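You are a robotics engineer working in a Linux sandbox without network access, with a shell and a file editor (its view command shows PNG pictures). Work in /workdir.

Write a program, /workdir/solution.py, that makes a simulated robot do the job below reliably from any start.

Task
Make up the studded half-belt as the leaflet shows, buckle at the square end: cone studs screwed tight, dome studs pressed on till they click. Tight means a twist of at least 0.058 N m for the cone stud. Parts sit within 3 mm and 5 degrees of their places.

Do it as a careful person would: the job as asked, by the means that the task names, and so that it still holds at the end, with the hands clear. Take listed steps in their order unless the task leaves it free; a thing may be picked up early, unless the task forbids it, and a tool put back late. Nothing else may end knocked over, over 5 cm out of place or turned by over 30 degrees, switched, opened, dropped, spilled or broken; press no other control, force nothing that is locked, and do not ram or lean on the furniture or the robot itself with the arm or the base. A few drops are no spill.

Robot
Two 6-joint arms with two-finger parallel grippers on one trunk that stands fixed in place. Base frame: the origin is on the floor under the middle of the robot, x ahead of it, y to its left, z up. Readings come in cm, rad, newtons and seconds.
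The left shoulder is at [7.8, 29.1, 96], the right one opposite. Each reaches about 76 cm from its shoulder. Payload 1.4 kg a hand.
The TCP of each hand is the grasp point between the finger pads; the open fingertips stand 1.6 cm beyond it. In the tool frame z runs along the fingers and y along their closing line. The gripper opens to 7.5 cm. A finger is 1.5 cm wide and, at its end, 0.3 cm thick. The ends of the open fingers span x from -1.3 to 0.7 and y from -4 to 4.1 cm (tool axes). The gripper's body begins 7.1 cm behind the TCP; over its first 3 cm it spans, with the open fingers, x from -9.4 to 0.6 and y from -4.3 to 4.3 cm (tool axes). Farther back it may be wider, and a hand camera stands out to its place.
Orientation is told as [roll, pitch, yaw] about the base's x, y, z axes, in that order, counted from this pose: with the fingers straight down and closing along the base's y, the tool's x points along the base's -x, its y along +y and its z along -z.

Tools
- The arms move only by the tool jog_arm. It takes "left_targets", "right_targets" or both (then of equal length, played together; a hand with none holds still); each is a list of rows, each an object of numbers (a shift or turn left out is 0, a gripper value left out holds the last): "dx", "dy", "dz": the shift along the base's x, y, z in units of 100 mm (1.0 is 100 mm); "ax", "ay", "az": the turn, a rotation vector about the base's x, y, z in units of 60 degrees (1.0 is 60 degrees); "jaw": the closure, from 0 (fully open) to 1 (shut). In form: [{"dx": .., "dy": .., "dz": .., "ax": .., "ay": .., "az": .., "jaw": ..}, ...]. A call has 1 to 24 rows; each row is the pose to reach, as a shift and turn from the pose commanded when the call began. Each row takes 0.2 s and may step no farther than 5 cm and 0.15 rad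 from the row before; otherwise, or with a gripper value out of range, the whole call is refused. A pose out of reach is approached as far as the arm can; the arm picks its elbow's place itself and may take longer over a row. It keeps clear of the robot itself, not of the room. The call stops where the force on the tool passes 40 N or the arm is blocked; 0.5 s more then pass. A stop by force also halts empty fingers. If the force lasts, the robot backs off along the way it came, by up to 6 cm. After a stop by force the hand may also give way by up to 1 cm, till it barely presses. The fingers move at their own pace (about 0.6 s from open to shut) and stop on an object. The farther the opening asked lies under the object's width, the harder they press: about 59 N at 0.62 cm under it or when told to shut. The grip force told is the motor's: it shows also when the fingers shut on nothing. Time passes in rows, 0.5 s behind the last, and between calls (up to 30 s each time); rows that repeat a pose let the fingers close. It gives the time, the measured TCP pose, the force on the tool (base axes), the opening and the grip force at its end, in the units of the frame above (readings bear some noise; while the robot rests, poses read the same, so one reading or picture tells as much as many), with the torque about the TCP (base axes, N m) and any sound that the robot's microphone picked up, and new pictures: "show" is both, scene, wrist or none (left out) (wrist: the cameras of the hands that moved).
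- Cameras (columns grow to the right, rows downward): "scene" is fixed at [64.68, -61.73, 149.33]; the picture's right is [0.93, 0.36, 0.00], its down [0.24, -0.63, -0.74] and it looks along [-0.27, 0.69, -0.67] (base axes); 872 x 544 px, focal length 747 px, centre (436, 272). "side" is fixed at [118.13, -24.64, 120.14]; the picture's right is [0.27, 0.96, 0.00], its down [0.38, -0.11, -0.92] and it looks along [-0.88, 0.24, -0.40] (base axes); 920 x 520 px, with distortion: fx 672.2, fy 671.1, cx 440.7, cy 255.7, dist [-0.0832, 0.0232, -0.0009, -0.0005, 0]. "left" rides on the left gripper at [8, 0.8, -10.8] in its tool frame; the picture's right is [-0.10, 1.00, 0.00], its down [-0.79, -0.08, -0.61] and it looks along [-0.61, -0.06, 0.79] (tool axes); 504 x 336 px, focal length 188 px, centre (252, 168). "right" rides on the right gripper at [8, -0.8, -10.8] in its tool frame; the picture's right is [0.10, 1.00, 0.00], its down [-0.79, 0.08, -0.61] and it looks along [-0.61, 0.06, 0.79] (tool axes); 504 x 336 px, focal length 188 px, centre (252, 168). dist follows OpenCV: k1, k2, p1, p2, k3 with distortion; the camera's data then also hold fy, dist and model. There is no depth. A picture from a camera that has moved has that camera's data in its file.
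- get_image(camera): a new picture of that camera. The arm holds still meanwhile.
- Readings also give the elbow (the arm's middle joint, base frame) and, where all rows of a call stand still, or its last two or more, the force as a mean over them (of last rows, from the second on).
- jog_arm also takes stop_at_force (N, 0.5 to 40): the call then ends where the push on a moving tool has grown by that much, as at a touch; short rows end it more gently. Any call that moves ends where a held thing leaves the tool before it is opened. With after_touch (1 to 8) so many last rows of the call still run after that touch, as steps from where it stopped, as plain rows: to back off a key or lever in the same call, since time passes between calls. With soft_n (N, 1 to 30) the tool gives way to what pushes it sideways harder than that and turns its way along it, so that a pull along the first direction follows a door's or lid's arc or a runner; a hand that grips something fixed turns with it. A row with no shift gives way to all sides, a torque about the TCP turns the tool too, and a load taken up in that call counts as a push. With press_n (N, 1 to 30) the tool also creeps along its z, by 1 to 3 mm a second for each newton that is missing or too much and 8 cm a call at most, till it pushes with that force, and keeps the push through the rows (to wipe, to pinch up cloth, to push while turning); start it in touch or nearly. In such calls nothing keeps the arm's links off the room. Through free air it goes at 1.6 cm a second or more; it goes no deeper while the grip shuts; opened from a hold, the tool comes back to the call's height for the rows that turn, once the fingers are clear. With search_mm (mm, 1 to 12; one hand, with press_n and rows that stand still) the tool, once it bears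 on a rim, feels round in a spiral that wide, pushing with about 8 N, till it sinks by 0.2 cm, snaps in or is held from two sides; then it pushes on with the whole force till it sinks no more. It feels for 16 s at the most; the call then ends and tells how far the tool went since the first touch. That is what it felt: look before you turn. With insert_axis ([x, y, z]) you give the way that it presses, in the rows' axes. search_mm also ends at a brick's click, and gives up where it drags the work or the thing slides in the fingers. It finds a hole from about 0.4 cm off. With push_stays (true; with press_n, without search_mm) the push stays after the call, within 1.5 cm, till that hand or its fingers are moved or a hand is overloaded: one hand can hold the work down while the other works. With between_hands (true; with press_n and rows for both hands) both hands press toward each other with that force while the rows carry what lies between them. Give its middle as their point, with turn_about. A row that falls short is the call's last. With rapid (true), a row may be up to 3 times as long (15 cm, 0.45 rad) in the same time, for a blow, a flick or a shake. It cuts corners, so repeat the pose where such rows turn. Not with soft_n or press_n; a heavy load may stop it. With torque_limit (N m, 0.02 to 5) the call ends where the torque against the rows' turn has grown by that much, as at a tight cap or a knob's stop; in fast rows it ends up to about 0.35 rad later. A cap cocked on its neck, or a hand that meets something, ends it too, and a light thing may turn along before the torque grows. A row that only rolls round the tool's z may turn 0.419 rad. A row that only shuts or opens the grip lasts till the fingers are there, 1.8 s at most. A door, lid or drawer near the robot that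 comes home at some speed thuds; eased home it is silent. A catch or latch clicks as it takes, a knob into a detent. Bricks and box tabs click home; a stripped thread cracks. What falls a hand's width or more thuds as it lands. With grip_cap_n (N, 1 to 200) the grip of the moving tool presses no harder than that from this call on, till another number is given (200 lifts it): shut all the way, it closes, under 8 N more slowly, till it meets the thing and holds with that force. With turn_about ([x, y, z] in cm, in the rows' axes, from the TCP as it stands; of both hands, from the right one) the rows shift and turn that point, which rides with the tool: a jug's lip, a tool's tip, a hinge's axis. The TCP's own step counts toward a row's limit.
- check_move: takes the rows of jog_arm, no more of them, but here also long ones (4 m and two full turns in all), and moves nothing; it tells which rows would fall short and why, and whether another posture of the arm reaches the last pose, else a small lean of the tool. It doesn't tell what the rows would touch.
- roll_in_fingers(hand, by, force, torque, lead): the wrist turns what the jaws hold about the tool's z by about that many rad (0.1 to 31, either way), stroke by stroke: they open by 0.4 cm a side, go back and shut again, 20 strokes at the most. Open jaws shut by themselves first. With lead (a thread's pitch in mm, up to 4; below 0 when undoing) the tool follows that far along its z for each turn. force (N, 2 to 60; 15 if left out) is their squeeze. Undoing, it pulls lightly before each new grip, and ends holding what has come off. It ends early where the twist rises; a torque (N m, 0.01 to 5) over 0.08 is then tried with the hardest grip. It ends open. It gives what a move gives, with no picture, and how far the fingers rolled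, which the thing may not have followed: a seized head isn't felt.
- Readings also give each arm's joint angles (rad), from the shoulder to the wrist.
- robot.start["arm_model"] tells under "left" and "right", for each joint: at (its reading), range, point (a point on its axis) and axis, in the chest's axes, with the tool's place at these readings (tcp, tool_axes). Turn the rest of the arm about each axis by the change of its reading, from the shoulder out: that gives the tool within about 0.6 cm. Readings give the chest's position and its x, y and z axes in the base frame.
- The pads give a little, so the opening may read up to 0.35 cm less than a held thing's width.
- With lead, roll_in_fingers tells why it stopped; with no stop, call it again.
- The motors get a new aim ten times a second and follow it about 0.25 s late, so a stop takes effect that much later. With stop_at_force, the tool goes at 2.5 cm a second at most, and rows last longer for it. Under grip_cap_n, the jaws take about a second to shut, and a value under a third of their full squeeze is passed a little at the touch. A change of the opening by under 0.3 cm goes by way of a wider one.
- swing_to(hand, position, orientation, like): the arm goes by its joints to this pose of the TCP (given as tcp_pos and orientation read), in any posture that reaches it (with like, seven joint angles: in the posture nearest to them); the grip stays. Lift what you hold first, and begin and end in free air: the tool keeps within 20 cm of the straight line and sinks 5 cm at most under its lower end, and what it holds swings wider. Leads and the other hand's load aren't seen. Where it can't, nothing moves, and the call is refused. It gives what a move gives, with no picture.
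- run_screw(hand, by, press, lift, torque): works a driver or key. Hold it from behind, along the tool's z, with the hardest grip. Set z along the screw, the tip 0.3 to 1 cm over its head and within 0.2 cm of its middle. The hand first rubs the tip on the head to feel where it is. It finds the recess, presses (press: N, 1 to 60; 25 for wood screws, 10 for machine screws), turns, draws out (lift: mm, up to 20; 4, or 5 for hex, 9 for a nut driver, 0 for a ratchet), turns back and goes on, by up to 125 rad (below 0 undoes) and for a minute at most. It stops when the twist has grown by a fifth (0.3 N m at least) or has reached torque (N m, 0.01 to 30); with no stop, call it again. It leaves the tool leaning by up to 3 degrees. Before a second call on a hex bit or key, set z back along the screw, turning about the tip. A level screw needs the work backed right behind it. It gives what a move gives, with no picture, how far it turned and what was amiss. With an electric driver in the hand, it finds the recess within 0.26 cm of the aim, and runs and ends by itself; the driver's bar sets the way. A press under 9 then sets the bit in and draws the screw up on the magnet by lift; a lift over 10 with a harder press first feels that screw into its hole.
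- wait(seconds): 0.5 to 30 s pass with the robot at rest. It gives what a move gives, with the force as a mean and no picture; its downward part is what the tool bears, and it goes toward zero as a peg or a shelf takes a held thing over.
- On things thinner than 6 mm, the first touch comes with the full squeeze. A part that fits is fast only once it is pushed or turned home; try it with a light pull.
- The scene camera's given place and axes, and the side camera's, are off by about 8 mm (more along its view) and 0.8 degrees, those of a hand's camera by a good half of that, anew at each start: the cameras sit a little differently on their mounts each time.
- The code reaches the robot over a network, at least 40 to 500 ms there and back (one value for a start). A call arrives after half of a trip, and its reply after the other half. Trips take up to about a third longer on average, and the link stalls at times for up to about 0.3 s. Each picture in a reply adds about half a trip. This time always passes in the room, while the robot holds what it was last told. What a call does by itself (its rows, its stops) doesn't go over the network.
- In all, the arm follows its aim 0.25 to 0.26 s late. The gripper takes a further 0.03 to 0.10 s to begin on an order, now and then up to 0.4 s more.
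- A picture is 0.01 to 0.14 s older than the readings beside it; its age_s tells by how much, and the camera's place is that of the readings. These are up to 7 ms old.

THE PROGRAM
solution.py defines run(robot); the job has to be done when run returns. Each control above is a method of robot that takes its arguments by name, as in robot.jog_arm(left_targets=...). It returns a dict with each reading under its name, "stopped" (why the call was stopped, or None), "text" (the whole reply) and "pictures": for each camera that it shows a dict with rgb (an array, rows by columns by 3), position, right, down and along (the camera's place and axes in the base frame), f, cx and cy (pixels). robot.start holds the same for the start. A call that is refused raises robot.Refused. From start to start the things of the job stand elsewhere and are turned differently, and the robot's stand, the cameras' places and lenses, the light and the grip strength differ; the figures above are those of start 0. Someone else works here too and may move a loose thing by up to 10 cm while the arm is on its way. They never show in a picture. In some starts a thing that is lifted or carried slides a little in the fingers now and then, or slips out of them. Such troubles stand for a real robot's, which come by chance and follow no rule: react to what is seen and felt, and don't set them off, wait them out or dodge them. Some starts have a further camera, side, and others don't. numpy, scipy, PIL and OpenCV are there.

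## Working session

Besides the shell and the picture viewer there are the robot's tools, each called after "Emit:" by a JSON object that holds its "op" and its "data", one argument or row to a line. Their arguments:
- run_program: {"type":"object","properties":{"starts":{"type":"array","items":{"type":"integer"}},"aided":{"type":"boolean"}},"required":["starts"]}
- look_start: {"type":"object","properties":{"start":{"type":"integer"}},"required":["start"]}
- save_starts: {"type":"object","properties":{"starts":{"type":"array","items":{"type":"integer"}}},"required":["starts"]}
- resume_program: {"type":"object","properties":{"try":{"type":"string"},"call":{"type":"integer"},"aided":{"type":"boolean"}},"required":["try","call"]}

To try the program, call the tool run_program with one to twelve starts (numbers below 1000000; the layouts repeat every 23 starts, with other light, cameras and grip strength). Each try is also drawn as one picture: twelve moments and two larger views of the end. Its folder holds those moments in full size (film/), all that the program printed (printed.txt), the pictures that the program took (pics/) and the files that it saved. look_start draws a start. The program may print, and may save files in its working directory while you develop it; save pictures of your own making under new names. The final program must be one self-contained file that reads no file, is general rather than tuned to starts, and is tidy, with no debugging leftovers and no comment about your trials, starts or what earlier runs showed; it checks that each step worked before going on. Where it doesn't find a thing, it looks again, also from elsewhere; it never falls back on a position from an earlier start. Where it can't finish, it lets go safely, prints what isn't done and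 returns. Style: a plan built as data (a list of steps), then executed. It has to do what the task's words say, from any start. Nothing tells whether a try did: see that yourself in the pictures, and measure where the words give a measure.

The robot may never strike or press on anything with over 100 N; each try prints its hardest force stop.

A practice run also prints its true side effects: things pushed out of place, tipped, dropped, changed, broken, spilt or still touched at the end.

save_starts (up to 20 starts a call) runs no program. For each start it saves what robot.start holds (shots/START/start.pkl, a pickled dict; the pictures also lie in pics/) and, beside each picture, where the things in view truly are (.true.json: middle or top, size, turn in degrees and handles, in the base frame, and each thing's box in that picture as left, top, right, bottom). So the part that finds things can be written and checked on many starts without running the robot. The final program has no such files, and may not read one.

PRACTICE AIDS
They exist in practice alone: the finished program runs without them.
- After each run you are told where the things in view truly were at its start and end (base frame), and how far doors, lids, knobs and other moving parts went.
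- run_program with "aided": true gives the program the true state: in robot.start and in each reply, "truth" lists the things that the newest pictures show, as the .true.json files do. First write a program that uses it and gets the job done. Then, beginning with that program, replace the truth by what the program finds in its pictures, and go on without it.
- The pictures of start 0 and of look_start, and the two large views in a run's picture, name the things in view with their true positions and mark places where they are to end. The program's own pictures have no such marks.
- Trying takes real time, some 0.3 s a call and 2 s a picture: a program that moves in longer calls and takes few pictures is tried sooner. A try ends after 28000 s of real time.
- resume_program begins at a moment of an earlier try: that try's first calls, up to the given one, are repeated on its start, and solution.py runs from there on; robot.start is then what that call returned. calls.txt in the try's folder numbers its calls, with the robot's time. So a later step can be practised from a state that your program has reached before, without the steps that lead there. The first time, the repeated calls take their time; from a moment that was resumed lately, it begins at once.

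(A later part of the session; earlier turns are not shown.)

View /workdir/tmp/m0.png

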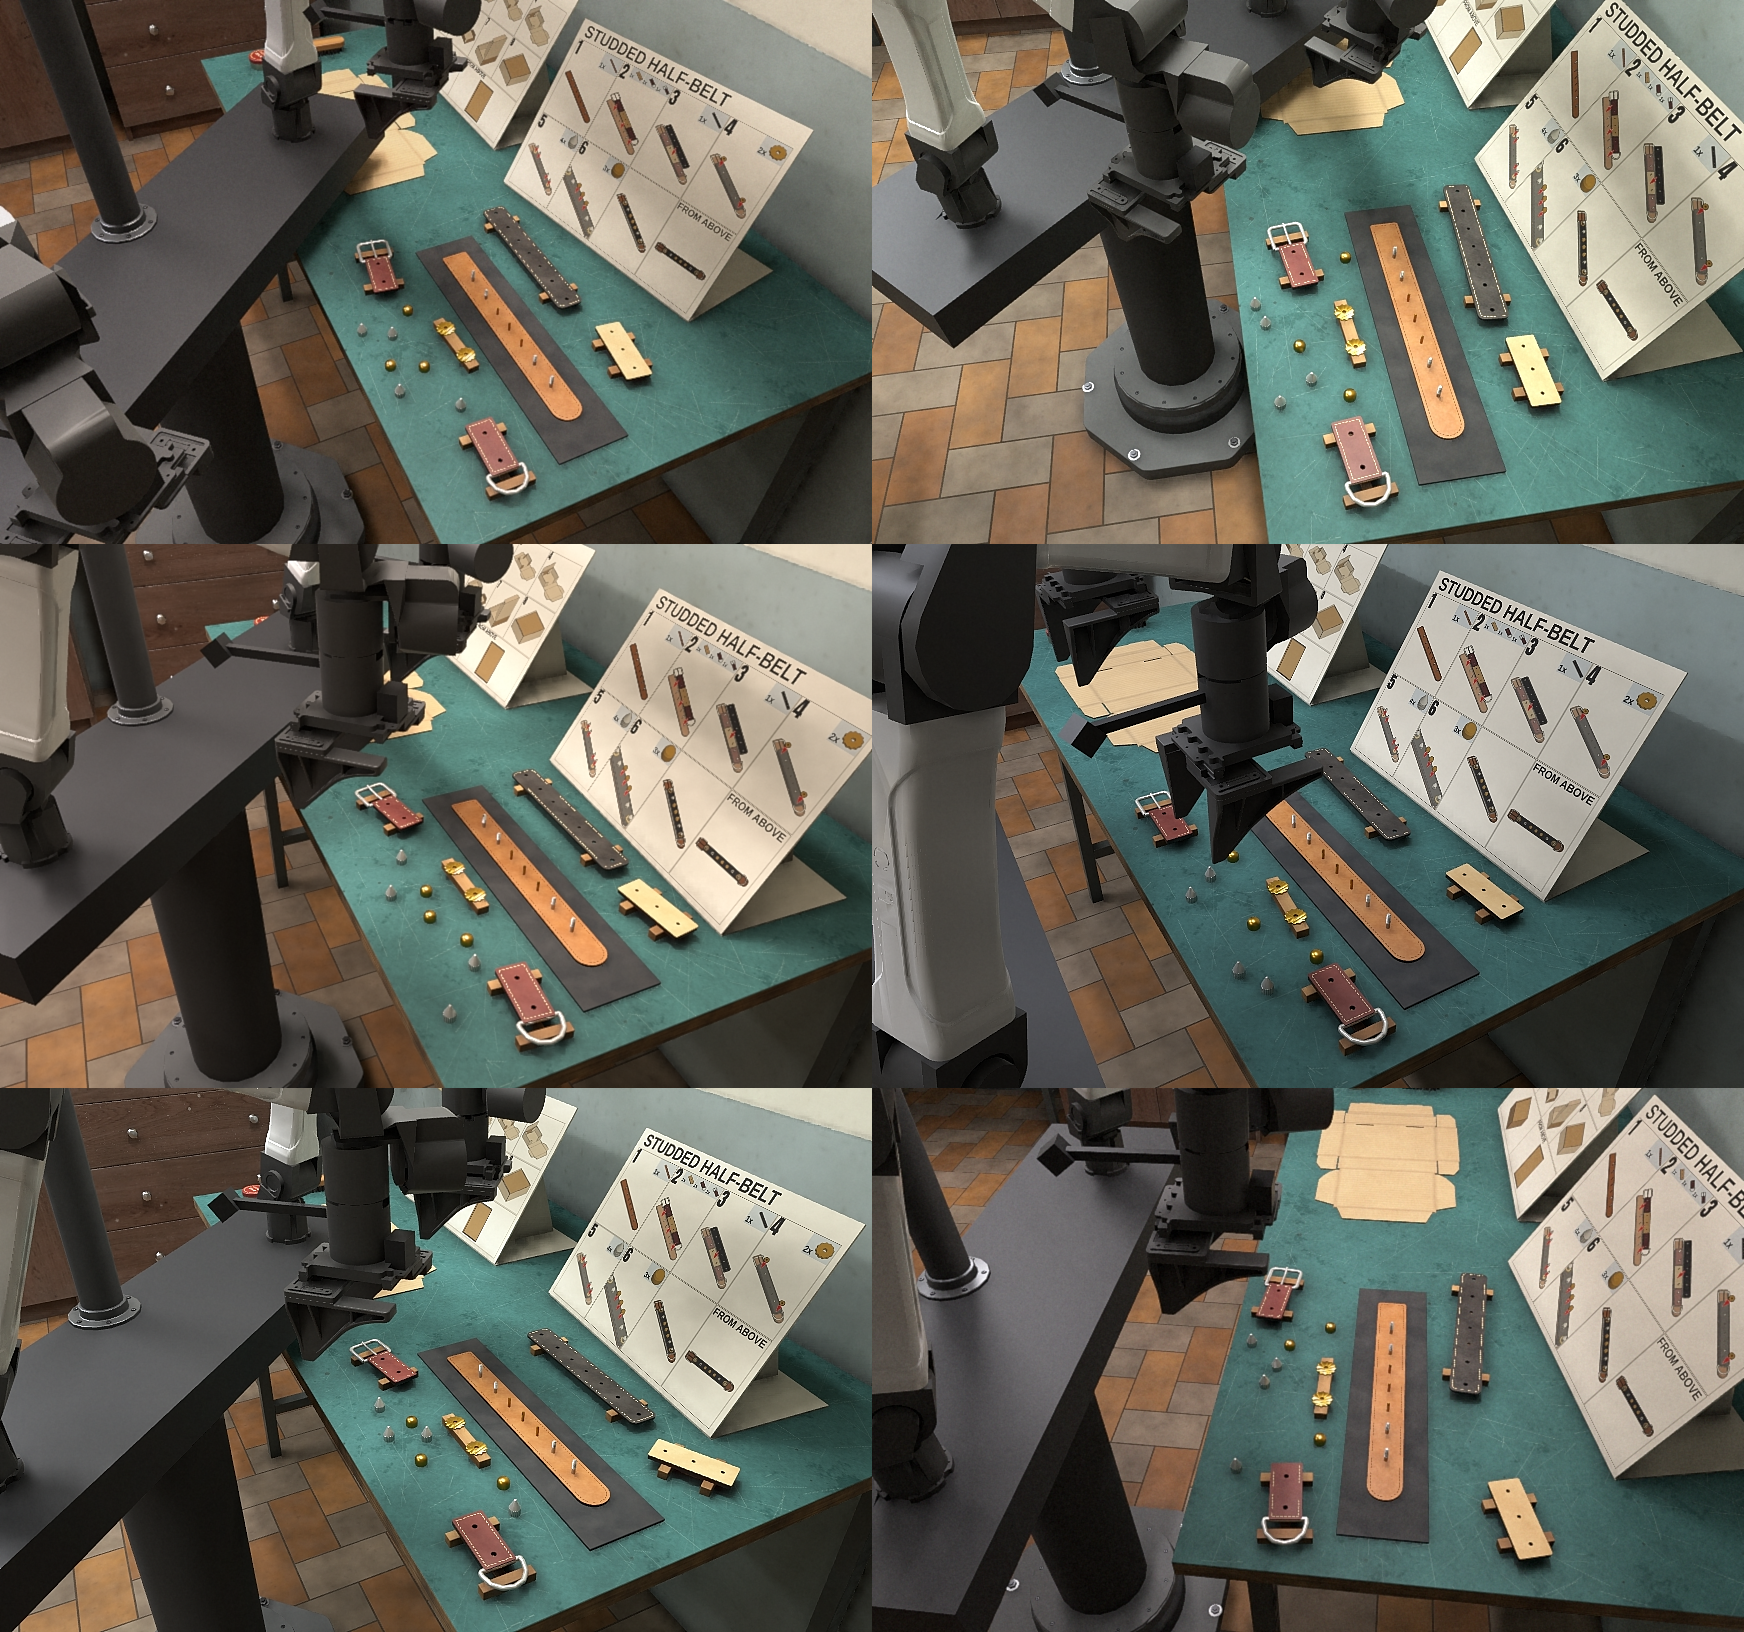

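View /workdir/tmp/m1.png

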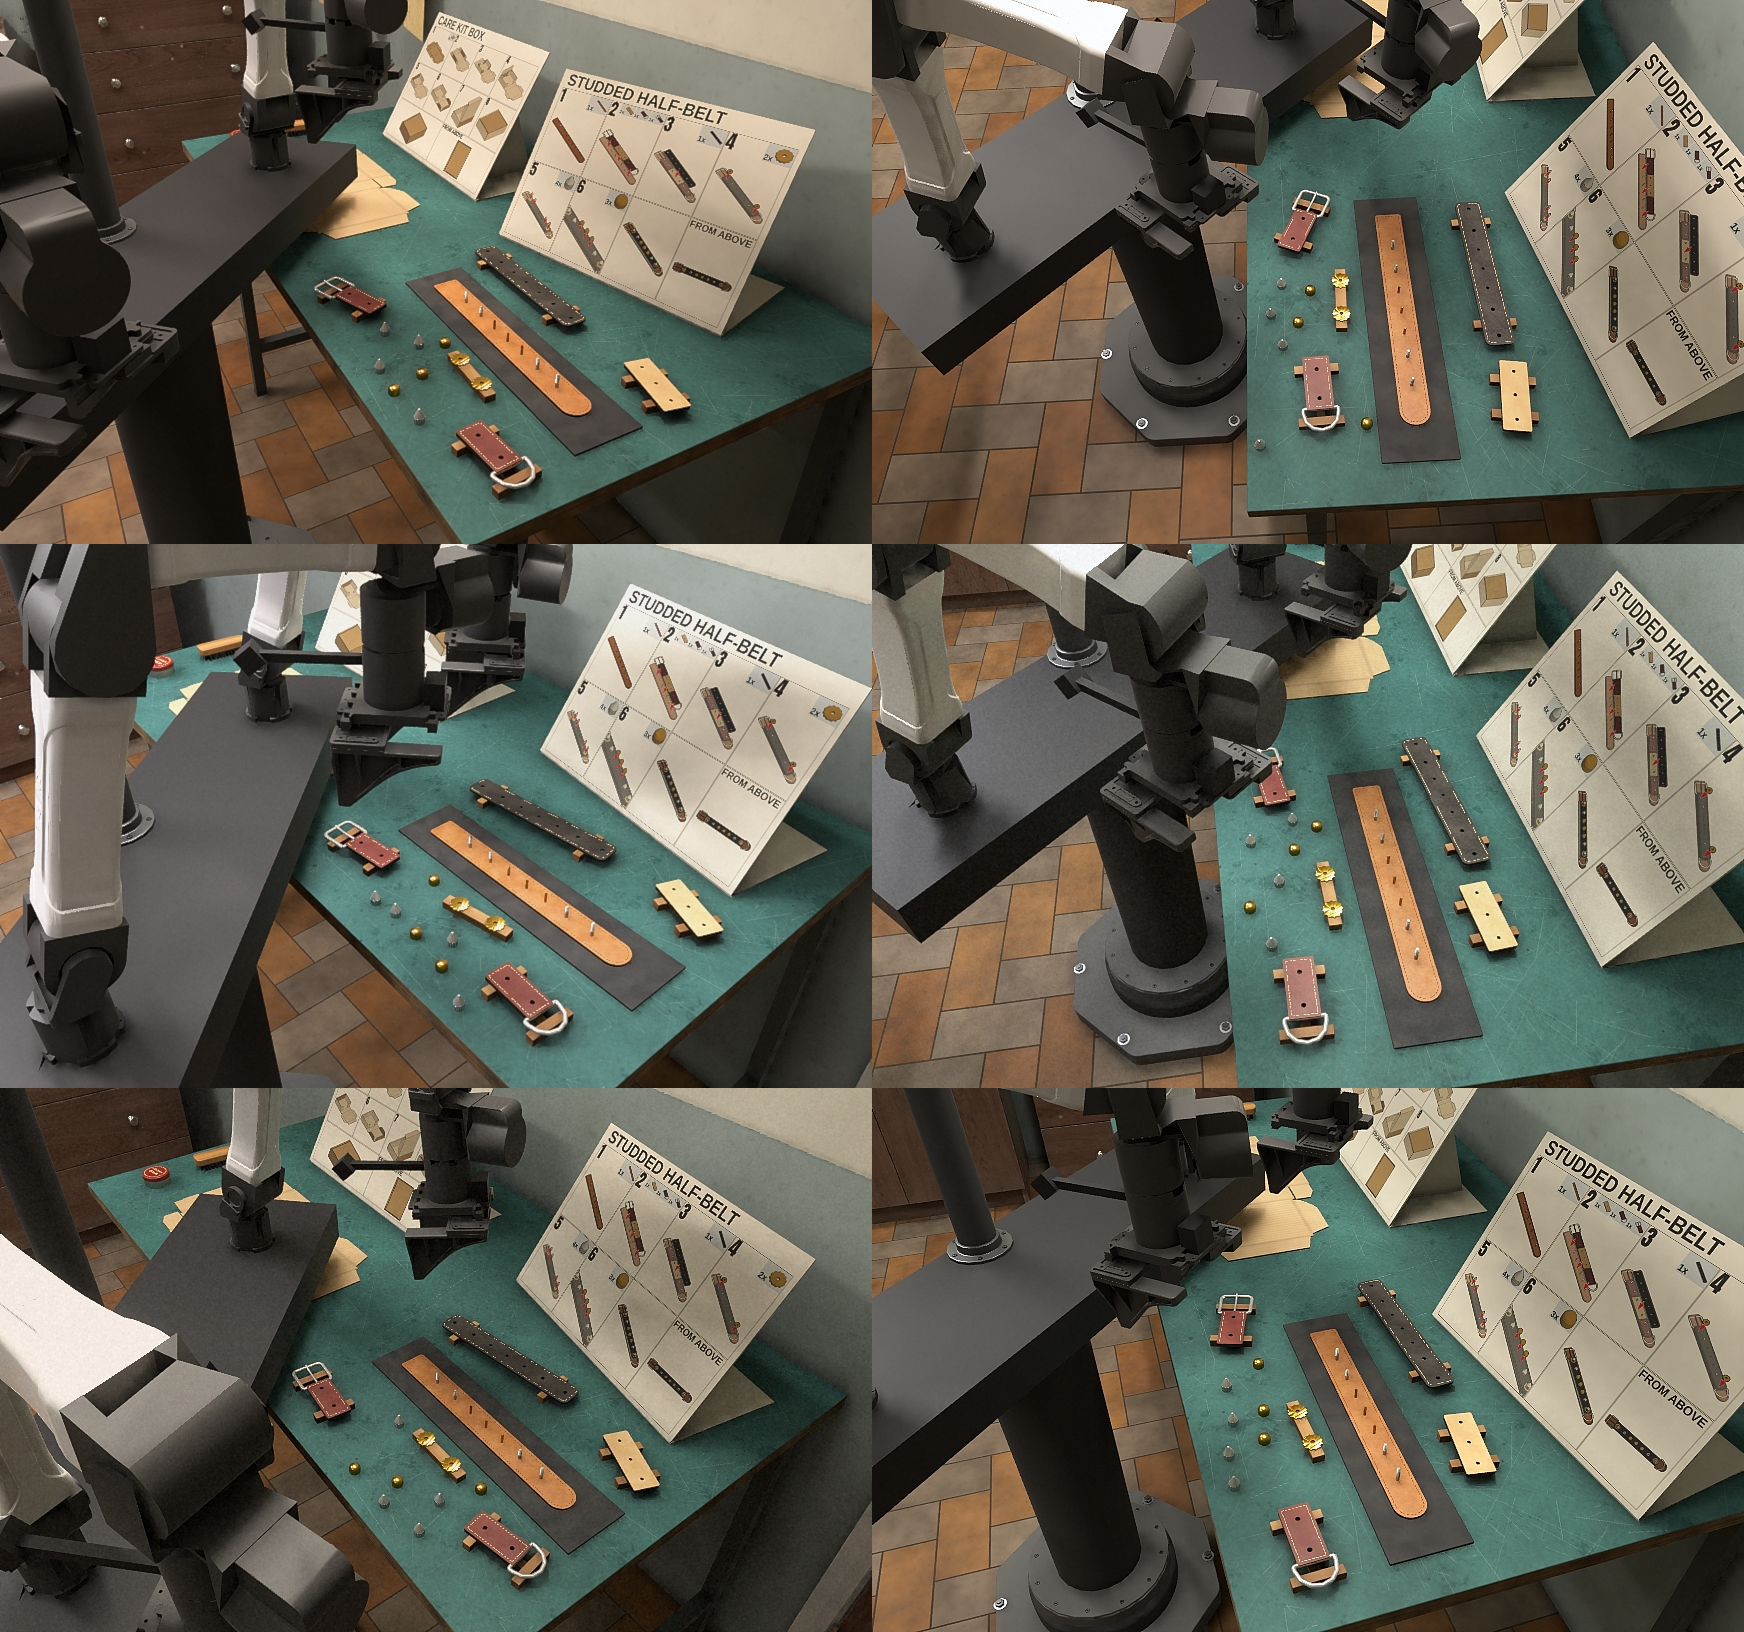

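```bash
cd /workdir; mkdir -p dev; python3 - <<'E'
import pickle,numpy as np
from scipy.spatial.transform import Rotation as Rot
np.set_printoptions(precision=3,suppress=True)
def zero_model(m):
    P=[np.array(p,float) for p in m['point']];A=[np.array(a,float) for a in m['axis']]
    tcp=np.array(m['tcp']);T=np.array(m['tool_axes']).T
    q0=[0,0,0,np.pi/2,np.pi/2,np.pi/2,0]
    for i in range(7):
        if i==2: continue
        R=Rot.from_rotvec(A[i]/np.linalg.norm(A[i])*(q0[i]-m['at'][i])).as_matrix()
        for j in range(i+1,7):
            P[j]=P[i]+R@(P[j]-P[i]);A[j]=R@A[j]
        tcp=P[i]+R@(tcp-P[i]);T=R@T
    return np.array(P),np.array(A),tcp,T
for s in (0,1,5):
    d=pickle.load(open(f'shots/{s}/start.pkl','rb'))
    for h in ('left','right'):
        P,A,t,T=zero_model(d['arm_model'][h])
        if s==0: print(np.c_[P,A])
        print(h,t,T.ravel())
import json,glob
for i in range(23):
    th={}
    for f in glob.glob(f'/workdir/shots/{i}/pics/*.true.json'):
        for t in json.load(open(f))['things']:
            th[(t['name'],tuple(t['centre']))]=t
    print(i,' '.join(f"{t['name'][:2]}{t['centre'][0]:.0f},{t['centre'][1]:.0f}" for k,t in sorted(th.items()) if 'stud' in t['name'] or 'rest' in t['name']), set(t['foot_top_z'][0] for t in th.values() if 'stud' in t['name']))
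E
```

```text
[[ 6.    30.    -4.09   0.     0.    -1.   ]
 [ 7.999 29.992  0.    -0.     1.     0.   ]
 [ 7.999 29.992  0.     0.     0.     0.   ]
 [ 8.003 29.997 26.402 -0.     1.     0.   ]
 [32.501 29.998 32.4   -0.     1.     0.   ]
 [36.452 30.    25.001  1.     0.     0.   ]
 [32.5   30.001 21.47  -0.     0.     1.   ]]
left [28.104 30.004  8.368] [-1.  0.  0.  0.  1. -0.  0. -0. -1.]
[[  6.    -30.     -4.09    0.      0.      1.   ]
 [  8.001 -29.997   0.     -0.      1.      0.   ]
 [  8.001 -29.997   0.      0.      0.      0.   ]
 [  7.996 -29.995  26.4    -0.      1.     -0.   ]
 [ 32.504 -30.     32.401  -0.      1.     -0.   ]
 [ 36.446 -29.997  25.005  -1.     -0.     -0.   ]
 [ 32.5   -30.001  21.47    0.     -0.     -1.   ]]
right [ 28.099 -30.004   8.367] [-1.  0.  0. -0.  1. -0.  0.  0. -1.]
left [28.098 29.995  8.37 ] [-1.  0. -0.  0.  1.  0.  0.  0. -1.]
right [ 28.095 -29.999   8.369] [-1. -0. -0. -0.  1. -0.  0. -0. -1.]
left [28.106 29.996  8.366] [-1.  0. -0.  0.  1.  0.  0.  0. -1.]
right [ 28.097 -30.      8.367] [-1.  0.  0.  0.  1. -0. -0. -0. -1.]
0 co30,2 co34,3 co39,-6 co47,-6 do35,8 do36,-2 do41,-1 st27,14 wa43,4 {74.0}
1 co38,-15 co41,-16 co50,-24 co51,-20 do43,-1 do47,-16 do56,-19 st38,-5 wa51,-11 {74.0}
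2 co37,-4 co39,-11 co52,-26 co52,-18 do42,-9 do45,-13 do50,-15 st31,5 wa47,-6 {74.0}
3 co34,-12 co34,2 co36,-16 co38,4 do39,-6 do42,6 do42,-14 st37,18 st41,-22 wa43,-6 {74.0}
4 co31,6 co34,1 co39,3 co52,-6 do36,5 do40,-2 do50,-3 st28,16 st52,-14 wa44,3 {74.0}
5 co32,4 co34,-17 co35,-4 co36,-0 do38,4 do43,8 do44,-12 st35,14 st41,-22 wa43,-4 {74.0}
6 co36,4 co38,-5 co42,2 co46,-12 do42,-8 do44,-4 do45,3 st29,9 {74.0}
7 co37,-2 co39,-7 co44,-9 co52,-22 do41,0 do43,-5 do60,-10 st32,8 wa45,2 {74.0}
8 co26,2 co29,-0 co37,-4 co38,-14 do32,-4 do34,6 do36,-9 st23,12 st48,21 {74.0}
9 co34,-7 co36,-0 co41,-10 co46,-18 do39,1 do39,-4 do40,-15 st28,4 st54,-22 {74.0}
10 co34,5 co34,-9 co39,-12 co41,-8 do29,-4 do35,-5 do46,-5 st22,9 st48,20 {74.0}
11 co34,2 co38,-3 co41,-8 co44,-12 do36,8 do41,0 do44,-4 st28,14 st51,23 wa48,-0 {74.0}
12 co33,-17 co35,2 co35,-3 co38,-11 do38,-2 do39,-6 do40,5 st40,-22 wa43,-4 {74.0}
13 co25,2 co35,-6 co38,-13 co52,-28 do40,-6 do41,-11 do49,-16 st33,5 st55,-22 wa48,-9 {74.0}
14 co32,-3 co44,-19 co46,-10 co52,-29 do35,-6 do38,-10 do49,-12 st29,8 wa40,-2 {74.0}
15 co36,1 co39,-4 co46,-9 co61,-13 do40,4 do43,-6 do50,-10 st28,14 st51,24 {74.0}
16 co27,-7 co28,-13 co32,-12 co36,-16 do32,-6 do34,-1 do37,5 st31,11 st34,-25 wa38,-9 {74.0}
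17 co42,-18 co44,-12 co46,-10 co53,-28 do42,-9 do42,-4 do49,-19 st35,1 wa54,-14 {74.0}
18 co38,-11 co41,-15 co45,-20 co55,-32 do42,-10 do46,-16 do50,-18 st35,-0 {74.0}
19 co33,-0 co35,5 co41,-8 co44,-12 do38,-5 do42,6 do44,-4 st30,16 st51,23 {74.0}
20 co35,-9 co38,-7 co44,-18 co47,-20 do36,-3 do40,-12 do52,-15 st29,3 wa47,-9 {74.0}
21 co40,-7 co43,3 co47,-13 co52,-15 do39,-1 do46,-8 do58,-11 st34,8 wa50,-3 {74.0}
22 co31,10 co33,7 co42,-0 co49,-4 do36,12 do40,14 do41,3 st31,20 wa45,7 {74.0}
```

Emit:
{"op": "look_start", "data": {
  "start": 18
}}

```text
t: 0.0
left_tcp_pos: [26.48, 6.8, 98.96]
left_orientation: [-0.01, -0.001, -0.005]
left_wrist_force: [-0.3, 0.5, -0.1]
left_torque: [0.0, -0.01, -0.01]
left_grip_width: 7.5
left_grasp_force: 0.0
left_joint angles: [0.749, 0.255, 0.0, 1.499, 1.379, 1.564, 0.742]
left_elbow: [12.3, 24.1, 121.5]
right_tcp_pos: [31.66, -23.6, 99.0]
right_orientation: [0.007, -0.004, 0.004]
right_wrist_force: [-0.2, -0.1, -0.7]
right_torque: [0.0, -0.03, 0.0]
right_grip_width: 7.5
right_grasp_force: 0.1
right_joint angles: [0.206, 0.129, 0.0, 1.648, 1.361, 1.566, 0.204]
right_elbow: [11.3, -28.91, 122.19]
chest position: [-0.02, 0.01, 96.0]
chest axes: [[1.0, 0.0, 0.0], [0.0, 1.0, 0.0], [0.0, 0.0, 1.0]]
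pictures: runs/003_start18/pics/000_scene.png, runs/003_start18/pics/000_right.png, runs/003_start18/pics/000_left.png, runs/003_start18/pics/000_side.png
```

```bash
cd /workdir; cat > dev/kin.py <<'E'
import numpy as np
from scipy.spatial.transform import Rotation as Rot

DOWN = np.diag([-1.0, 1.0, -1.0])
LIMITS = np.array([[-2.58, 3.01], [-1.535, 2.059], [0.035, 3.054], [-1.535, 1.535], [0.035, 3.106], [-2.059, 2.059]])
UPPER, FORE, FORE_BEND = 26.4, np.hypot(24.5, 6.0), np.arctan2(6.0, 24.5)


def rotv(v):
    return Rot.from_rotvec(np.asarray(v, float)).as_matrix()


def rvec(R):
    return Rot.from_matrix(R).as_rotvec()


def rz(a):
    return rotv([0, 0, a])


def tool_axes(yaw, pitch=0.0, roll=0.0):
    """Tool axes; pitch > 0 leans the wrist toward the camera's side."""
    return rz(yaw) @ rotv([roll, 0, 0]) @ rotv([0, -pitch, 0]) @ DOWN


def ik(hand, p, R):
    s = 1.0 if hand == "left" else -1.0
    w = np.asarray(p, float) - R @ [4.4, 0, 16.63] - [6.0, 30.0 * s, 96.0]
    az = np.arctan2(w[1], w[0])
    L = rz(-az) @ R
    z = L[:, 2]
    lean = np.arctan2(z[0], -z[2])
    r = np.hypot(w[0], w[1]) - 2.0 - 7.4 * np.sin(lean)
    h = w[2] + 7.4 * np.cos(lean)
    d = np.hypot(r, h)
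    slack = UPPER + FORE - d
    bend = np.arccos(np.clip((d * d - UPPER ** 2 - FORE ** 2) / (2 * UPPER * FORE), -1, 1))
    q2 = np.arctan2(r, h) - np.arctan2(FORE * np.sin(bend), UPPER + FORE * np.cos(bend))
    q3 = bend + FORE_BEND
    q4 = np.pi - lean - q2 - q3
    side = np.arcsin(np.clip(z[1], -1, 1))
    M = (rotv([0, -lean, 0]) @ rotv([side, 0, 0])).T @ L @ DOWN
    twist = np.arctan2(M[1, 0], M[0, 0])
    return np.array([-az * s, q2, q3, q4, np.pi / 2 + side * s, twist * s]), slack


def fk(hand, q):
    s = 1.0 if hand == "left" else -1.0
    A = rz(-q[0] * s)
    base = np.array([6.0, 30.0 * s, 96.0])
    sh = base + A @ [2.0, 0, 0]
    el = sh + A @ [UPPER * np.sin(q[1]), 0, UPPER * np.cos(q[1])]
    a = q[1] + q[2] - FORE_BEND
    j4 = el + A @ [FORE * np.sin(a), 0, FORE * np.cos(a)]
    B = A @ rotv([0, q[1] + q[2] + q[3] - np.pi, 0])
    w = j4 + B @ [0, 0, -7.4]
    C = B @ rotv([(q[4] - np.pi / 2) * s, 0, 0])
    R = C @ rz(q[5] * s) @ DOWN
    pts = np.array([base, sh, el, j4, w, w])
    axes = np.array([[0, 0, -s], A[:, 1], A[:, 1], A[:, 1], B[:, 0] * s, C[:, 2] * s])
    return w + R @ [4.4, 0, 16.63], R, pts, axes


def read_pose(r, hand):
    return np.array(r[hand + "_tcp_pos"], float), Rot.from_euler("xyz", r[hand + "_orientation"]).as_matrix() @ DOWN
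E
cat > dev/exp_base.py <<'E'
import pickle, os, sys, time
np.set_printoptions(precision=3, suppress=True, linewidth=200)
D2R = np.pi / 180
class X:
    def __init__(s, robot):
        s.robot = robot; s.last = robot.start; s.log = [('start', {}, robot.start, None)]
        s.cmd = {h: read_pose(robot.start, h) for h in ('left', 'right')}
    def call(s, name, tag=None, **kw):
        r = getattr(s.robot, name)(**kw)
        s.log.append((name, kw, r, tag))
        if 'left_tcp_pos' in r: s.last = r
        return r
    def rows(s, hand, poses, jaw=None):
        p0, R0 = s.cmd[hand]; out = []
        for p, R in poses:
            d = (p - p0) / 10; a = rvec(R @ R0.T) / (np.pi / 3)
            row = dict(dx=d[0], dy=d[1], dz=d[2], ax=a[0], ay=a[1], az=a[2])
            if jaw is not None: row['jaw'] = jaw
            out.append({k: float(v) for k, v in row.items()})
        return out
    def go(s, hand, p, R=None, jaw=None, step=3.0, hold=0, **kw):
        p0, R0 = s.cmd[hand]; p = np.asarray(p, float)
        if R is None: R = R0
        v = rvec(R @ R0.T)
        n = int(max(np.linalg.norm(p - p0) / step, np.linalg.norm(v) / 0.12)) + 1
        poses = [(p0 + (p - p0) * (i + 1) / n, rotv(v * (i + 1) / n) @ R0) for i in range(n)] + [(p, R)] * hold
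        for i in range(0, len(poses), 24):
            r = s.call('jog_arm', **{hand + '_targets': s.rows(hand, poses[i:i + 24], jaw)}, **kw)
            s.cmd[hand] = poses[i:i + 24][-1]
            if r['stopped']:
                print('STOPPED', r['stopped']); s.cmd[hand] = read_pose(r, hand); break
        return r
    def err(s, hand, p, R):
        pm, Rm = read_pose(s.last, hand)
        return pm - p, rvec(Rm @ R.T) / D2R
    def save(s):
        pickle.dump(s.log, open('log.pkl', 'wb'))
def run(robot):
    x = X(robot)
    try:
        main(x)
    finally:
        x.save()
E
cat > dev/e1.py <<'E'
def main(x):
    print(os.getcwd(), sys.version, list(x.last))
    h='left'
    c=np.array([49.1,9.6,75.]); u=np.array([.7071,-.7071,0])
    for s,z,pit in [(-5,92,0),(-5,85,0),(-8,80,0),(-10,80,-20),(0,80,15),(5,80,30),(10,81,45)]:
        p=c+s*u; p[2]=z; R=tool_axes(-45*D2R,pit*D2R)
        t=time.time()
        r=x.go(h,p,R,show='both')
        print(s,z,pit,x.err(h,p,R),ik(h,p,R),r['left_joint angles'],r['left_wrist_force'],r['left_torque'],r['t'],time.time()-t)
    print(r['text']); print(list(r))
    p=c+5*u; p[2]=81; R=tool_axes(-45*D2R,25*D2R)
    x.go(h,p,R)
    for ax in range(3):
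        for k in [1,2,3,4,5,6,5,4,3,2,1,0,-1,-2,-3,-4,-5,-6,-4,-2,0]:
            d=np.zeros(3); d[ax]=k*0.1
            r=x.go(h,p+d,R)
            print(ax,k,*x.err(h,p,R),r['left_wrist_force'],r['left_torque'],r['t'])
    for j in (0.2,0.4,0.6,0.8,1.0):
        r=x.go(h,p,R,jaw=j,show='both')
        print(j,r['left_grip_width'],r['left_grasp_force'])
    r=x.call('get_image',camera='side'); print(r['text'],list(r))
E
cat dev/kin.py dev/exp_base.py dev/e1.py > solution.py
cd dev; python3 -c "
from kin import *
import pickle
d=pickle.load(open('../shots/0/start.pkl','rb'))
for h in ('left','right'):
    p,R=read_pose(d,h);q,s=ik(h,p,R);print(q,d[h+'_joint angles'],s,fk(h,q)[0],p)
"
```

```text
[0.45622598 0.13438335 1.55156015 1.4533666  1.57524491 0.4532269 ] [0.457, 0.134, 0.0, 1.55, 1.454, 1.576, 0.454] 10.699263548712551 [ 29.12  16.59 101.26] [ 29.12  16.59 101.26]
[-0.41793051  0.09578126  1.82403043  1.2174069   1.58088931 -0.40895259] [-0.419, 0.096, 0.0, 1.824, 1.218, 1.581, -0.41] 15.349863741496868 [ 28.68 -42.17  95.51] [ 28.68 -42.17  95.51]
```

Emit:
{"op": "run_program", "data": {
  "starts": [0],
  "aided": true
}}

```text
start 0: the program ran to its end; ended at 74 s after 77 calls; force stops 0; side effects: none; picture: runs/004_start0/film.png
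truly, at the start (base frame, cm): buckle tab middle [27.2, 14.7, 75.5], turned -55.0 degrees; ring tab middle [54.1, -11.8, 75.5], turned 133.0 degrees; filler strip middle [65.1, 10.1, 75.5], turned -54.0 degrees; face strap middle [48.0, 25.5, 75.4], turned -46.0 degrees; rosette washer middle [41.2, 5.9, 75.3], turned -41.0 degrees; rosette washer middle [45.5, 2.2, 75.3], turned -41.0 degrees; cone stud middle [34.4, 2.9, 75.0], turned 23.0 degrees; cone stud middle [30.2, 2.1, 75.0], turned -144.0 degrees; cone stud middle [47.4, -5.5, 75.0], turned -79.0 degrees; cone stud middle [39.3, -6.1, 75.0], turned 105.0 degrees; dome stud middle [34.6, 8.2, 74.6], turned 74.0 degrees; dome stud middle [36.3, -2.3, 74.6], turned 8.0 degrees; dome stud middle [40.7, -1.0, 74.6], turned -172.0 degrees; strap rest middle [27.3, 14.5, 74.6], turned -55.0 degrees; washer rest middle [43.3, 4.1, 74.6], turned -41.0 degrees; backing strap middle [49.1, 9.6, 75.6], turned -45.0 degrees
truly, at the end (base frame, cm): buckle tab middle [27.2, 14.7, 75.5], turned -55.0 degrees; ring tab middle [54.1, -11.8, 75.5], turned 133.0 degrees; filler strip middle [65.1, 10.1, 75.5], turned -54.0 degrees; face strap middle [48.0, 25.5, 75.4], turned -46.0 degrees; rosette washer middle [41.2, 5.9, 75.3], turned -41.0 degrees; rosette washer middle [45.5, 2.2, 75.3], turned -41.0 degrees; cone stud middle [34.4, 2.9, 75.0], turned 23.0 degrees; cone stud middle [30.2, 2.1, 75.0], turned -144.0 degrees; cone stud middle [47.4, -5.5, 75.0], turned -79.0 degrees; cone stud middle [39.3, -6.1, 75.0], turned 105.0 degrees; dome stud middle [34.6, 8.2, 74.6], turned 74.0 degrees; dome stud middle [36.3, -2.3, 74.6], turned 8.0 degrees; dome stud middle [40.7, -1.0, 74.6], turned -172.0 degrees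; backing strap middle [49.1, 9.6, 75.6], turned -45.0 degrees; washer rest middle [43.3, 4.1, 74.6], turned -41.0 degrees; strap rest middle [65.1, 10.1, 74.6], turned -54.0 degrees
1 -0.269 -0.436] [-1.5, 1.6, 1.1] [-0.03, -0.03, -0.03] 45.6
1 -6 [ 0.114 -0.654  0.14 ] [-0.19  -0.188 -0.436] [-5.0, 2.5, 0.2] [-0.03, -0.05, -0.04] 46.4
1 -4 [ 0.065 -0.484  0.04 ] [-0.222 -0.075 -0.312] [3.1, -0.2, -1.0] [-0.02, -0.01, 0.0] 47.3
1 -2 [ 0.024 -0.255 -0.05 ] [-0.093  0.201 -0.188] [4.2, -1.9, -1.5] [-0.02, 0.0, -0.04] 48.1
1 0 [ 0.094 -0.114 -0.04 ] [-0.056  0.164  0.008] [3.7, -2.4, -0.3] [-0.02, 0.0, 0.01] 49.0
2 1 [ 0.044 -0.104  0.   ] [-0.056  0.164  0.008] [5.7, -1.8, -1.5] [-0.01, -0.03, -0.02] 49.9
2 2 [ 0.044 -0.104  0.   ] [-0.056  0.164  0.008] [5.1, -3.1, -1.4] [0.0, -0.01, 0.01] 50.7
2 3 [ 0.035 -0.095  0.12 ] [-0.06   0.087 -0.083] [4.2, -1.9, -2.2] [-0.03, -0.03, 0.02] 51.6
2 4 [ 0.035 -0.074  0.26 ] [-0.06   0.087 -0.083] [2.7, -1.9, -2.0] [0.01, 0.0, -0.01] 52.5
2 5 [ 0.135 -0.135  0.45 ] [-0.141  0.006 -0.026] [3.2, -0.8, -1.3] [-0.02, -0.05, 0.0] 53.5
2 6 [ 0.084 -0.114  0.47 ] [-0.06   0.087 -0.083] [-0.5, 0.0, -1.8] [-0.02, -0.06, -0.02] 54.3
2 5 [ 0.044 -0.095  0.4  ] [-0.056  0.164 -0.107] [3.3, -2.0, -1.2] [-0.03, -0.04, 0.05] 55.2
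2 4 [-0.105 -0.014  0.23 ] [ 0.072  0.44  -0.04 ] [-2.8, 1.1, -0.9] [-0.04, -0.02, 0.01] 56.0
2 3 [-0.056 -0.014  0.25 ] [ 0.032  0.4   -0.04 ] [-0.3, -0.1, -0.1] [0.04, 0.05, 0.08] 56.9
2 2 [-0.086 -0.064  0.24 ] [0.106 0.326 0.008] [0.3, -0.1, -0.9] [-0.02, 0.05, -0.02] 57.7
2 1 [-0.145 -0.014  0.13 ] [0.146 0.367 0.008] [2.4, -1.1, 0.5] [0.03, 0.06, 0.03] 58.6
2 0 [-0.115 -0.014  0.08 ] [ 0.072  0.44  -0.04 ] [-3.8, 1.6, -0.1] [-0.01, 0.06, 0.04] 59.5
2 -1 [-0.166 -0.045 -0.05 ] [ 0.106  0.326 -0.107] [-2.4, 1.5, 0.3] [-0.04, 0.04, 0.01] 60.3
2 -2 [-0.166 -0.024 -0.14 ] [-0.012  0.282 -0.074] [1.6, 0.0, 1.0] [0.05, 0.07, 0.0] 61.1
2 -3 [-0.166 -0.014 -0.15 ] [-0.012  0.282 -0.074] [0.5, -0.4, 1.7] [0.01, 0.03, 0.0] 62.0
2 -4 [-0.075 -0.074 -0.25 ] [-0.093  0.201 -0.074] [1.3, -0.6, 0.2] [0.0, 0.08, 0.0] 62.9
2 -5 [-0.056 -0.054 -0.29 ] [-0.093  0.201 -0.074] [-1.6, 0.6, 0.9] [-0.01, 0.0, 0.04] 63.8
2 -6 [-0.026 -0.064 -0.41 ] [-0.093  0.201 -0.017] [0.0, 0.3, 1.0] [-0.01, 0.06, -0.02] 64.6
2 -4 [-0.045 -0.095 -0.4  ] [-0.093  0.201 -0.131] [-6.0, 2.6, 0.0] [-0.04, -0.02, 0.0] 65.5
2 -2 [ 0.024 -0.135 -0.28 ] [-0.141  0.006 -0.083] [-0.8, 0.4, -0.8] [-0.03, 0.01, -0.04] 66.4
2 0 [ 0.005 -0.084 -0.26 ] [-0.06   0.087 -0.026] [0.2, -0.4, -2.0] [-0.03, -0.03, 0.0] 67.2
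0.2 5.99 0.1
0.4 4.51 0.1
0.6 3.0 0.0
0.8 1.52 0.0
1.0 0.0 45.5
taken ['stopped', 'text', 'taken', 'truth', 'pictures']
```

```bash
cd /workdir; ls runs/004_start0 runs/004_start0/pics | head -70; head -75 runs/004_start0/printed.txt | cut -c1-330; head -5 runs/004_start0/calls.txt | cut -c1-200
```

```text
runs/004_start0:
calls.txt
film
film.png
log.pkl
pics
printed.txt
solution.py

runs/004_start0/pics:
000_left.json
000_left.png
000_right.json
000_right.png
000_scene.json
000_scene.png
000_side.json
000_side.png
001_left.json
001_left.png
001_scene.json
001_scene.png
002_left.json
002_left.png
002_scene.json
002_scene.png
003_left.json
003_left.png
003_scene.json
003_scene.png
004_left.json
004_left.png
004_scene.json
004_scene.png
005_left.json
005_left.png
005_scene.json
005_scene.png
006_left.json
006_left.png
006_scene.json
006_scene.png
007_left.json
007_left.png
007_scene.json
007_scene.png
082_left.json
082_left.png
082_scene.json
082_scene.png
083_left.json
083_left.png
083_scene.json
083_scene.png
084_left.json
084_left.png
084_scene.json
084_scene.png
085_left.json
085_left.png
085_scene.json
085_scene.png
086_left.json
086_left.png
086_scene.json
086_scene.png
087_side.json
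087_side.png
/workdir/runs/004_start0 3.13.15 (main, Aug  5 2026, 12:25:43) [GCC 15.3.0] ['stopped', 'text', 't', 'left_tcp_pos', 'left_orientation', 'left_wrist_force', 'left_torque', 'left_grip_width', 'left_grasp_force', 'left_joint angles', 'left_elbow', 'right_tcp_pos', 'right_orientation', 'right_wrist_force', 'right_torque', 'right_gr
-5 92 0 (array([-0.044,  0.114,  0.11 ]), array([ 0.041, -0.203,  0.195])) (array([ 0.438,  0.863,  0.834,  1.444,  1.571, -0.348]), np.float64(2.258265672487198)) [0.436, 0.853, 0.0, 0.846, 1.44, 1.574, -0.346] [-6.1, 3.3, -1.5] [0.01, -0.04, 0.08] 2.1 2.034536600112915
-5 85 0 (array([-0.005, -0.005,  0.24 ]), array([ 0.122, -0.122, -0.034])) (array([ 0.438,  0.872,  1.097,  1.173,  1.571, -0.348]), np.float64(4.660655688378171)) [0.44, 0.867, 0.0, 1.094, 1.178, 1.574, -0.346] [-0.6, 0.7, 2.1] [0.03, 0.02, 0.02] 3.5 1.4160549640655518
-8 80 0 (array([0.037, 0.053, 0.01 ]), array([0.283, 0.122, 0.137])) (array([ 0.415,  0.814,  1.409,  0.919,  1.571, -0.371]), np.float64(8.557944782360288)) [0.415, 0.819, 0.0, 1.4, 0.927, 1.574, -0.368] [4.9, -3.2, -1.1] [0.02, 0.02, 0.03] 4.7 1.537625789642334
-10 80 -20 (array([ 0.071, -0.131,  0.1  ]), array([-0.472,  0.063, -0.242])) (array([ 0.441,  1.106,  0.974,  1.391,  1.687, -0.325]), np.float64(3.4356952000888015)) [0.442, 1.105, 0.0, 0.969, 1.395, 1.681, -0.332] [-7.2, 2.6, 0.5] [-0.06, 0.01, -0.04] 6.1 1.5905168056488037
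0 80 15 (array([-0.14,  0.15, -0.14]), array([ 0.715,  0.322, -0.019])) (array([ 0.442,  0.868,  1.295,  0.732,  1.483, -0.333]), np.float64(7.007463855360001)) [0.443, 0.871, 0.0, 1.293, 0.738, 1.492, -0.333] [5.6, -3.2, -1.2] [0.04, 0.07, 0.03] 8.2 1.7282772064208984
5 80 30 (array([-0.026,  0.086, -0.16 ]), array([ 0.606,  0.252, -0.122])) (array([ 0.446,  0.841,  1.399,  0.403,  1.403, -0.297]), np.float64(8.423264527308909)) [0.447, 0.848, 0.0, 1.391, 0.414, 1.41, -0.302] [2.3, -0.6, -0.7] [0.06, 0.04, 0.0] 9.6 1.3599581718444824
10 81 45 (array([-0.081,  0.101,  0.   ]), array([0.42 , 0.017, 0.191])) (array([ 0.451,  0.848,  1.468,  0.068,  1.337, -0.241]), np.float64(9.418802857361761)) [0.452, 0.845, 0.0, 1.47, 0.073, 1.344, -0.243] [-4.3, 2.1, 1.6] [0.07, 0.0, -0.01] 11.0 1.6872103214263916
t: 11.0
left_tcp_pos: [56.09, 2.63, 81.0]
left_orientation: [0.007, -0.78, -0.787]
left_wrist_force: [-4.3, 2.1, 1.6]
left_torque: [0.07, 0.0, -0.01]
left_grip_width: 7.51
left_grasp_force: 0.0
left_joint angles: [0.452, 0.845, 0.0, 1.47, 0.073, 1.344, -0.243]
left_elbow: [25.6, 20.47, 113.5]
right_tcp_pos: [28.67, -42.18, 95.51]
right_orientation: [-0.011, 0.002, -0.009]
right_wrist_force: [-0.2, 0.3, 0.6]
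right_torque: [-0.01, -0.02, 0.02]
right_grip_width: 7.51
right_grasp_force: 0.1
right_joint angles: [-0.417, 0.096, 0.0, 1.824, 1.218, 1.581, -0.41]
right_elbow: [10.09, -31.81, 122.31]
left joints allow a turn about the tool's z of: [1.745, -2.269]
chest position: [0.01, -0.01, 96.02]
chest axes: [[1.0, 0.0, 0.0], [0.0, 1.0, 0.0], [0.0, 0.0, 1.0]]
['stopped', 'text', 't', 'left_tcp_pos', 'left_orientation', 'left_wrist_force', 'left_torque', 'left_grip_width', 'left_grasp_force', 'left_joint angles', 'left_elbow', 'right_tcp_pos', 'right_orientation', 'right_wrist_force', 'right_torque', 'right_grip_width', 'right_grasp_force', 'right_joint angles', 'right_elbow', "left j
0 1 [ 0.145 -0.154  0.07 ] [-0.457 -0.164 -0.075] [-5.4, 2.9, 0.7] [-0.05, -0.03, -0.01] 13.3
0 2 [ 0.274 -0.104  0.15 ] [-0.457 -0.164 -0.075] [-5.0, 3.6, 0.9] [-0.04, -0.03, -0.02] 14.2
0 3 [ 0.385 -0.114  0.11 ] [-0.303 -0.156 -0.026] [-8.5, 3.0, 0.2] [-0.03, -0.01, 0.01] 15.1
0 4 [ 0.505 -0.184  0.19 ] [-0.343 -0.197 -0.026] [-5.9, 1.9, -0.3] [-0.04, -0.04, -0.02] 16.0
0 5 [ 0.554 -0.204  0.14 ] [-0.303 -0.156 -0.026] [-5.9, 3.0, 0.0] [-0.06, -0.03, 0.0] 16.9
0 6 [ 0.675 -0.175  0.16 ] [-0.262 -0.116  0.031] [-5.2, 2.4, 0.7] [-0.03, -0.02, 0.01] 17.7
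0 5 [ 0.484 -0.074 -0.1  ] [-0.13   0.238 -0.041] [2.6, -0.4, 0.2] [-0.01, 0.0, 0.0] 18.6
0 4 [ 0.355 -0.024 -0.19 ] [0.032 0.4   0.074] [4.5, -2.4, -1.1] [0.01, 0.0, -0.02] 19.5
0 3 [ 0.234 -0.014 -0.18 ] [ 0.039  0.555 -0.088] [4.7, -2.8, -1.5] [-0.05, 0.04, 0.01] 20.3
0 2 [ 0.044  0.006 -0.2  ] [ 0.08   0.595 -0.088] [5.8, -2.4, 0.0] [0.0, 0.05, 0.0] 21.2
0 1 [-0.056  0.075 -0.21 ] [ 0.08   0.595 -0.088] [5.9, -3.0, -0.4] [0.01, 0.05, 0.03] 22.1
0 0 [-0.105  0.056 -0.21 ] [ 0.08   0.595 -0.088] [4.4, -2.3, -0.8] [-0.01, 0.06, -0.01] 22.9
0 -1 [-0.175  0.086 -0.14 ] [ 0.039  0.555 -0.145] [6.7, -2.7, -1.6] [-0.04, 0.06, -0.02] 23.8
0 -2 [-0.376  0.115 -0.19 ] [ 0.121  0.636 -0.202] [6.1, -2.2, -0.1] [0.0, 0.05, 0.02] 24.6
0 -3 [-0.505  0.086 -0.22 ] [ 0.081  0.595 -0.26 ] [6.9, -2.3, -1.6] [-0.02, 0.04, -0.01] 25.5
0 -4 [-0.516  0.086 -0.23 ] [ 0.081  0.595 -0.26 ] [6.0, -1.3, -0.4] [-0.03, 0.08, -0.02] 26.4
0 -5 [-0.636  0.035 -0.24 ] [ 0.081  0.595 -0.374] [5.6, -2.5, -1.3] [0.01, 0.07, -0.06] 27.3
0 -6 [-0.675  0.106 -0.21 ] [ 0.041  0.554 -0.375] [7.6, -2.8, -1.6] [0.06, 0.07, 0.0] 28.2
0 -4 [-0.395 -0.024  0.   ] [-0.096  0.124 -0.279] [-3.4, 1.0, 0.2] [-0.03, 0.01, -0.01] 29.1
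0 -2 [-0.096 -0.084  0.1  ] [-0.303 -0.156 -0.255] [-6.6, 3.7, 1.1] [-0.06, -0.04, 0.01] 29.9
0 0 [ 0.135 -0.074  0.04 ] [-0.303 -0.156 -0.141] [-7.3, 3.5, 0.8] [-0.04, -0.02, -0.02] 30.8
1 1 [ 0.154 -0.045  0.08 ] [-0.303 -0.156 -0.026] [-3.4, 1.2, 0.1] [-0.07, 0.03, 0.01] 31.7
1 2 [0.145 0.075 0.05 ] [-0.303 -0.156 -0.026] [4.8, -2.3, 0.3] [-0.05, 0.01, 0.02] 32.5
1 3 [0.145 0.115 0.03 ] [-0.222 -0.075  0.031] [4.9, -2.3, -1.0] [-0.01, -0.01, 0.03] 33.4
1 4 [ 0.035  0.325 -0.09 ] [-0.097  0.124  0.007] [3.7, -2.2, -0.4] [-0.03, -0.04, -0.01] 34.2
1 5 [ 0.035  0.325 -0.1  ] [-0.097  0.123  0.122] [4.6, -2.3, 0.0] [-0.02, 0.01, 0.01] 35.2
1 6 [ 0.014  0.526 -0.1  ] [0.061 0.209 0.146] [7.3, -4.3, -1.0] [0.01, 0.01, 0.05] 36.1
1 5 [ 0.084  0.446 -0.01 ] [-0.101  0.046  0.089] [-2.9, 0.7, -0.7] [0.0, -0.03, 0.02] 36.9
1 4 [ 0.035  0.405 -0.01 ] [-0.101  0.046  0.089] [-0.3, 0.6, 0.3] [-0.01, -0.02, 0.02] 37.8
1 3 [ 0.014  0.336 -0.03 ] [-0.06   0.087 -0.026] [-0.7, 0.2, 0.4] [-0.02, 0.01, -0.01] 38.7
1 2 [0.094 0.216 0.05 ] [-0.068 -0.068 -0.092] [-3.6, 2.3, 0.3] [-0.02, -0.02, -0.02] 39.5
1 1 [0.114 0.075 0.11 ] [-0.149 -0.148 -0.206] [-3.9, 2.1, 0.4] [-0.02, -0.03, -0.01] 40.4
1 0 [ 0.135 -0.005  0.13 ] [-0.116 -0.262 -0.272] [-4.5, 2.7, 0.0] [-0.04, -0.05, -0.02] 41.3
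1 -1 [ 0.194 -0.144  0.18 ] [-0.198 -0.343 -0.329] [-6.3, 3.2, 1.0] [-0.04, -0.05, -0.02] 42.1
1 -2 [ 0.145 -0.255  0.15 ] [-0.19  -0.189 -0.321] [-6.7, 4.4, 0.2] [-0.09, -0.06, 0.0] 43.0
1 -3 [ 0.175 -0.374  0.14 ] [-0.271 -0.269 -0.436] [-2.5, 1.9, -0.7] [-0.02, -0.01, -0.02] 43.9
1 -4 [ 0.154 -0.524  0.23 ] [-0.271 -0.269 -0.436] [-1.2, 1.7, -0.3] [-0.02, -0.02, -0.06] 44.7
1 -5 [ 0.135 -0.534  0.22 ] [-0.271 -0.269 -0.436] [-1.5, 1.6, 1.1] [-0.03, -0.03, -0.03] 45.6
1 -6 [ 0.114 -0.654  0.14 ] [-0.19  -0.188 -0.436] [-5.0, 2.5, 0.2] [-0.03, -0.05, -0.04] 46.4
1 -4 [ 0.065 -0.484  0.04 ] [-0.222 -0.075 -0.312] [3.1, -0.2, -1.0] [-0.02, -0.01, 0.0] 47.3
1 -2 [ 0.024 -0.255 -0.05 ] [-0.093  0.201 -0.188] [4.2, -1.9, -1.5] [-0.02, 0.0, -0.04] 48.1
1 0 [ 0.094 -0.114 -0.04 ] [-0.056  0.164  0.008] [3.7, -2.4, -0.3] [-0.02, 0.0, 0.01] 49.0
2 1 [ 0.044 -0.104  0.   ] [-0.056  0.164  0.008] [5.7, -1.8, -1.5] [-0.01, -0.03, -0.02] 49.9
2 2 [ 0.044 -0.104  0.   ] [-0.056  0.164  0.008] [5.1, -3.1, -1.4] [0.0, -0.01, 0.01] 50.7
2 3 [ 0.035 -0.095  0.12 ] [-0.06   0.087 -0.083] [4.2, -1.9, -2.2] [-0.03, -0.03, 0.02] 51.6
2 4 [ 0.035 -0.074  0.26 ] [-0.06   0.087 -0.083] [2.7, -1.9, -2.0] [0.01, 0.0, -0.01] 52.5
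1 2.1 s jog_arm
2 3.5 s jog_arm
3 4.7 s jog_arm
4 6.1 s jog_arm
5 8.2 s jog_arm
```

```bash
cd /workdir; cat > dev/mont.py <<'E'
import sys,cv2,numpy as np
def mont(ims,cols,out,labels=None):
    h=max(i.shape[0] for i in ims);w=max(i.shape[1] for i in ims)
    rows=(len(ims)+cols-1)//cols
    M=np.zeros((rows*h,cols*w,3),np.uint8)
    for k,i in enumerate(ims):
        y,x=k//cols*h,k%cols*w
        M[y:y+i.shape[0],x:x+i.shape[1]]=i
        if labels: cv2.putText(M,str(labels[k]),(x+3,y+13),0,0.45,(0,255,255),1)
    cv2.imwrite(out,M)
if __name__=='__main__':
    # mont.py cols scale x0,y0,x1,y1|- files
    cols=int(sys.argv[1]);sc=float(sys.argv[2]);crop=sys.argv[3]
    ims=[]
    for f in sys.argv[4:]:
        i=cv2.imread(f)
        if crop!='-':
            a=list(map(int,crop.split(',')));i=i[a[1]:a[3],a[0]:a[2]]
        ims.append(cv2.resize(i,None,fx=sc,fy=sc,interpolation=cv2.INTER_CUBIC if sc>1 else cv2.INTER_AREA))
    mont(ims,cols,'/workdir/tmp/m.png',[f.split('/')[-1][:-4] for f in sys.argv[4:]])
E
python3 dev/mont.py 3 1 - runs/004_start0/pics/00[1-7]_left.png runs/004_start0/pics/08[46]_left.png; cp tmp/m.png tmp/a.png; python3 dev/mont.py 3 1.2 300,50,700,450 runs/004_start0/pics/00[3467]_scene.png runs/004_start0/pics/086_scene.png runs/004_start0/pics/087_side.png
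```

```text
(no output)
```

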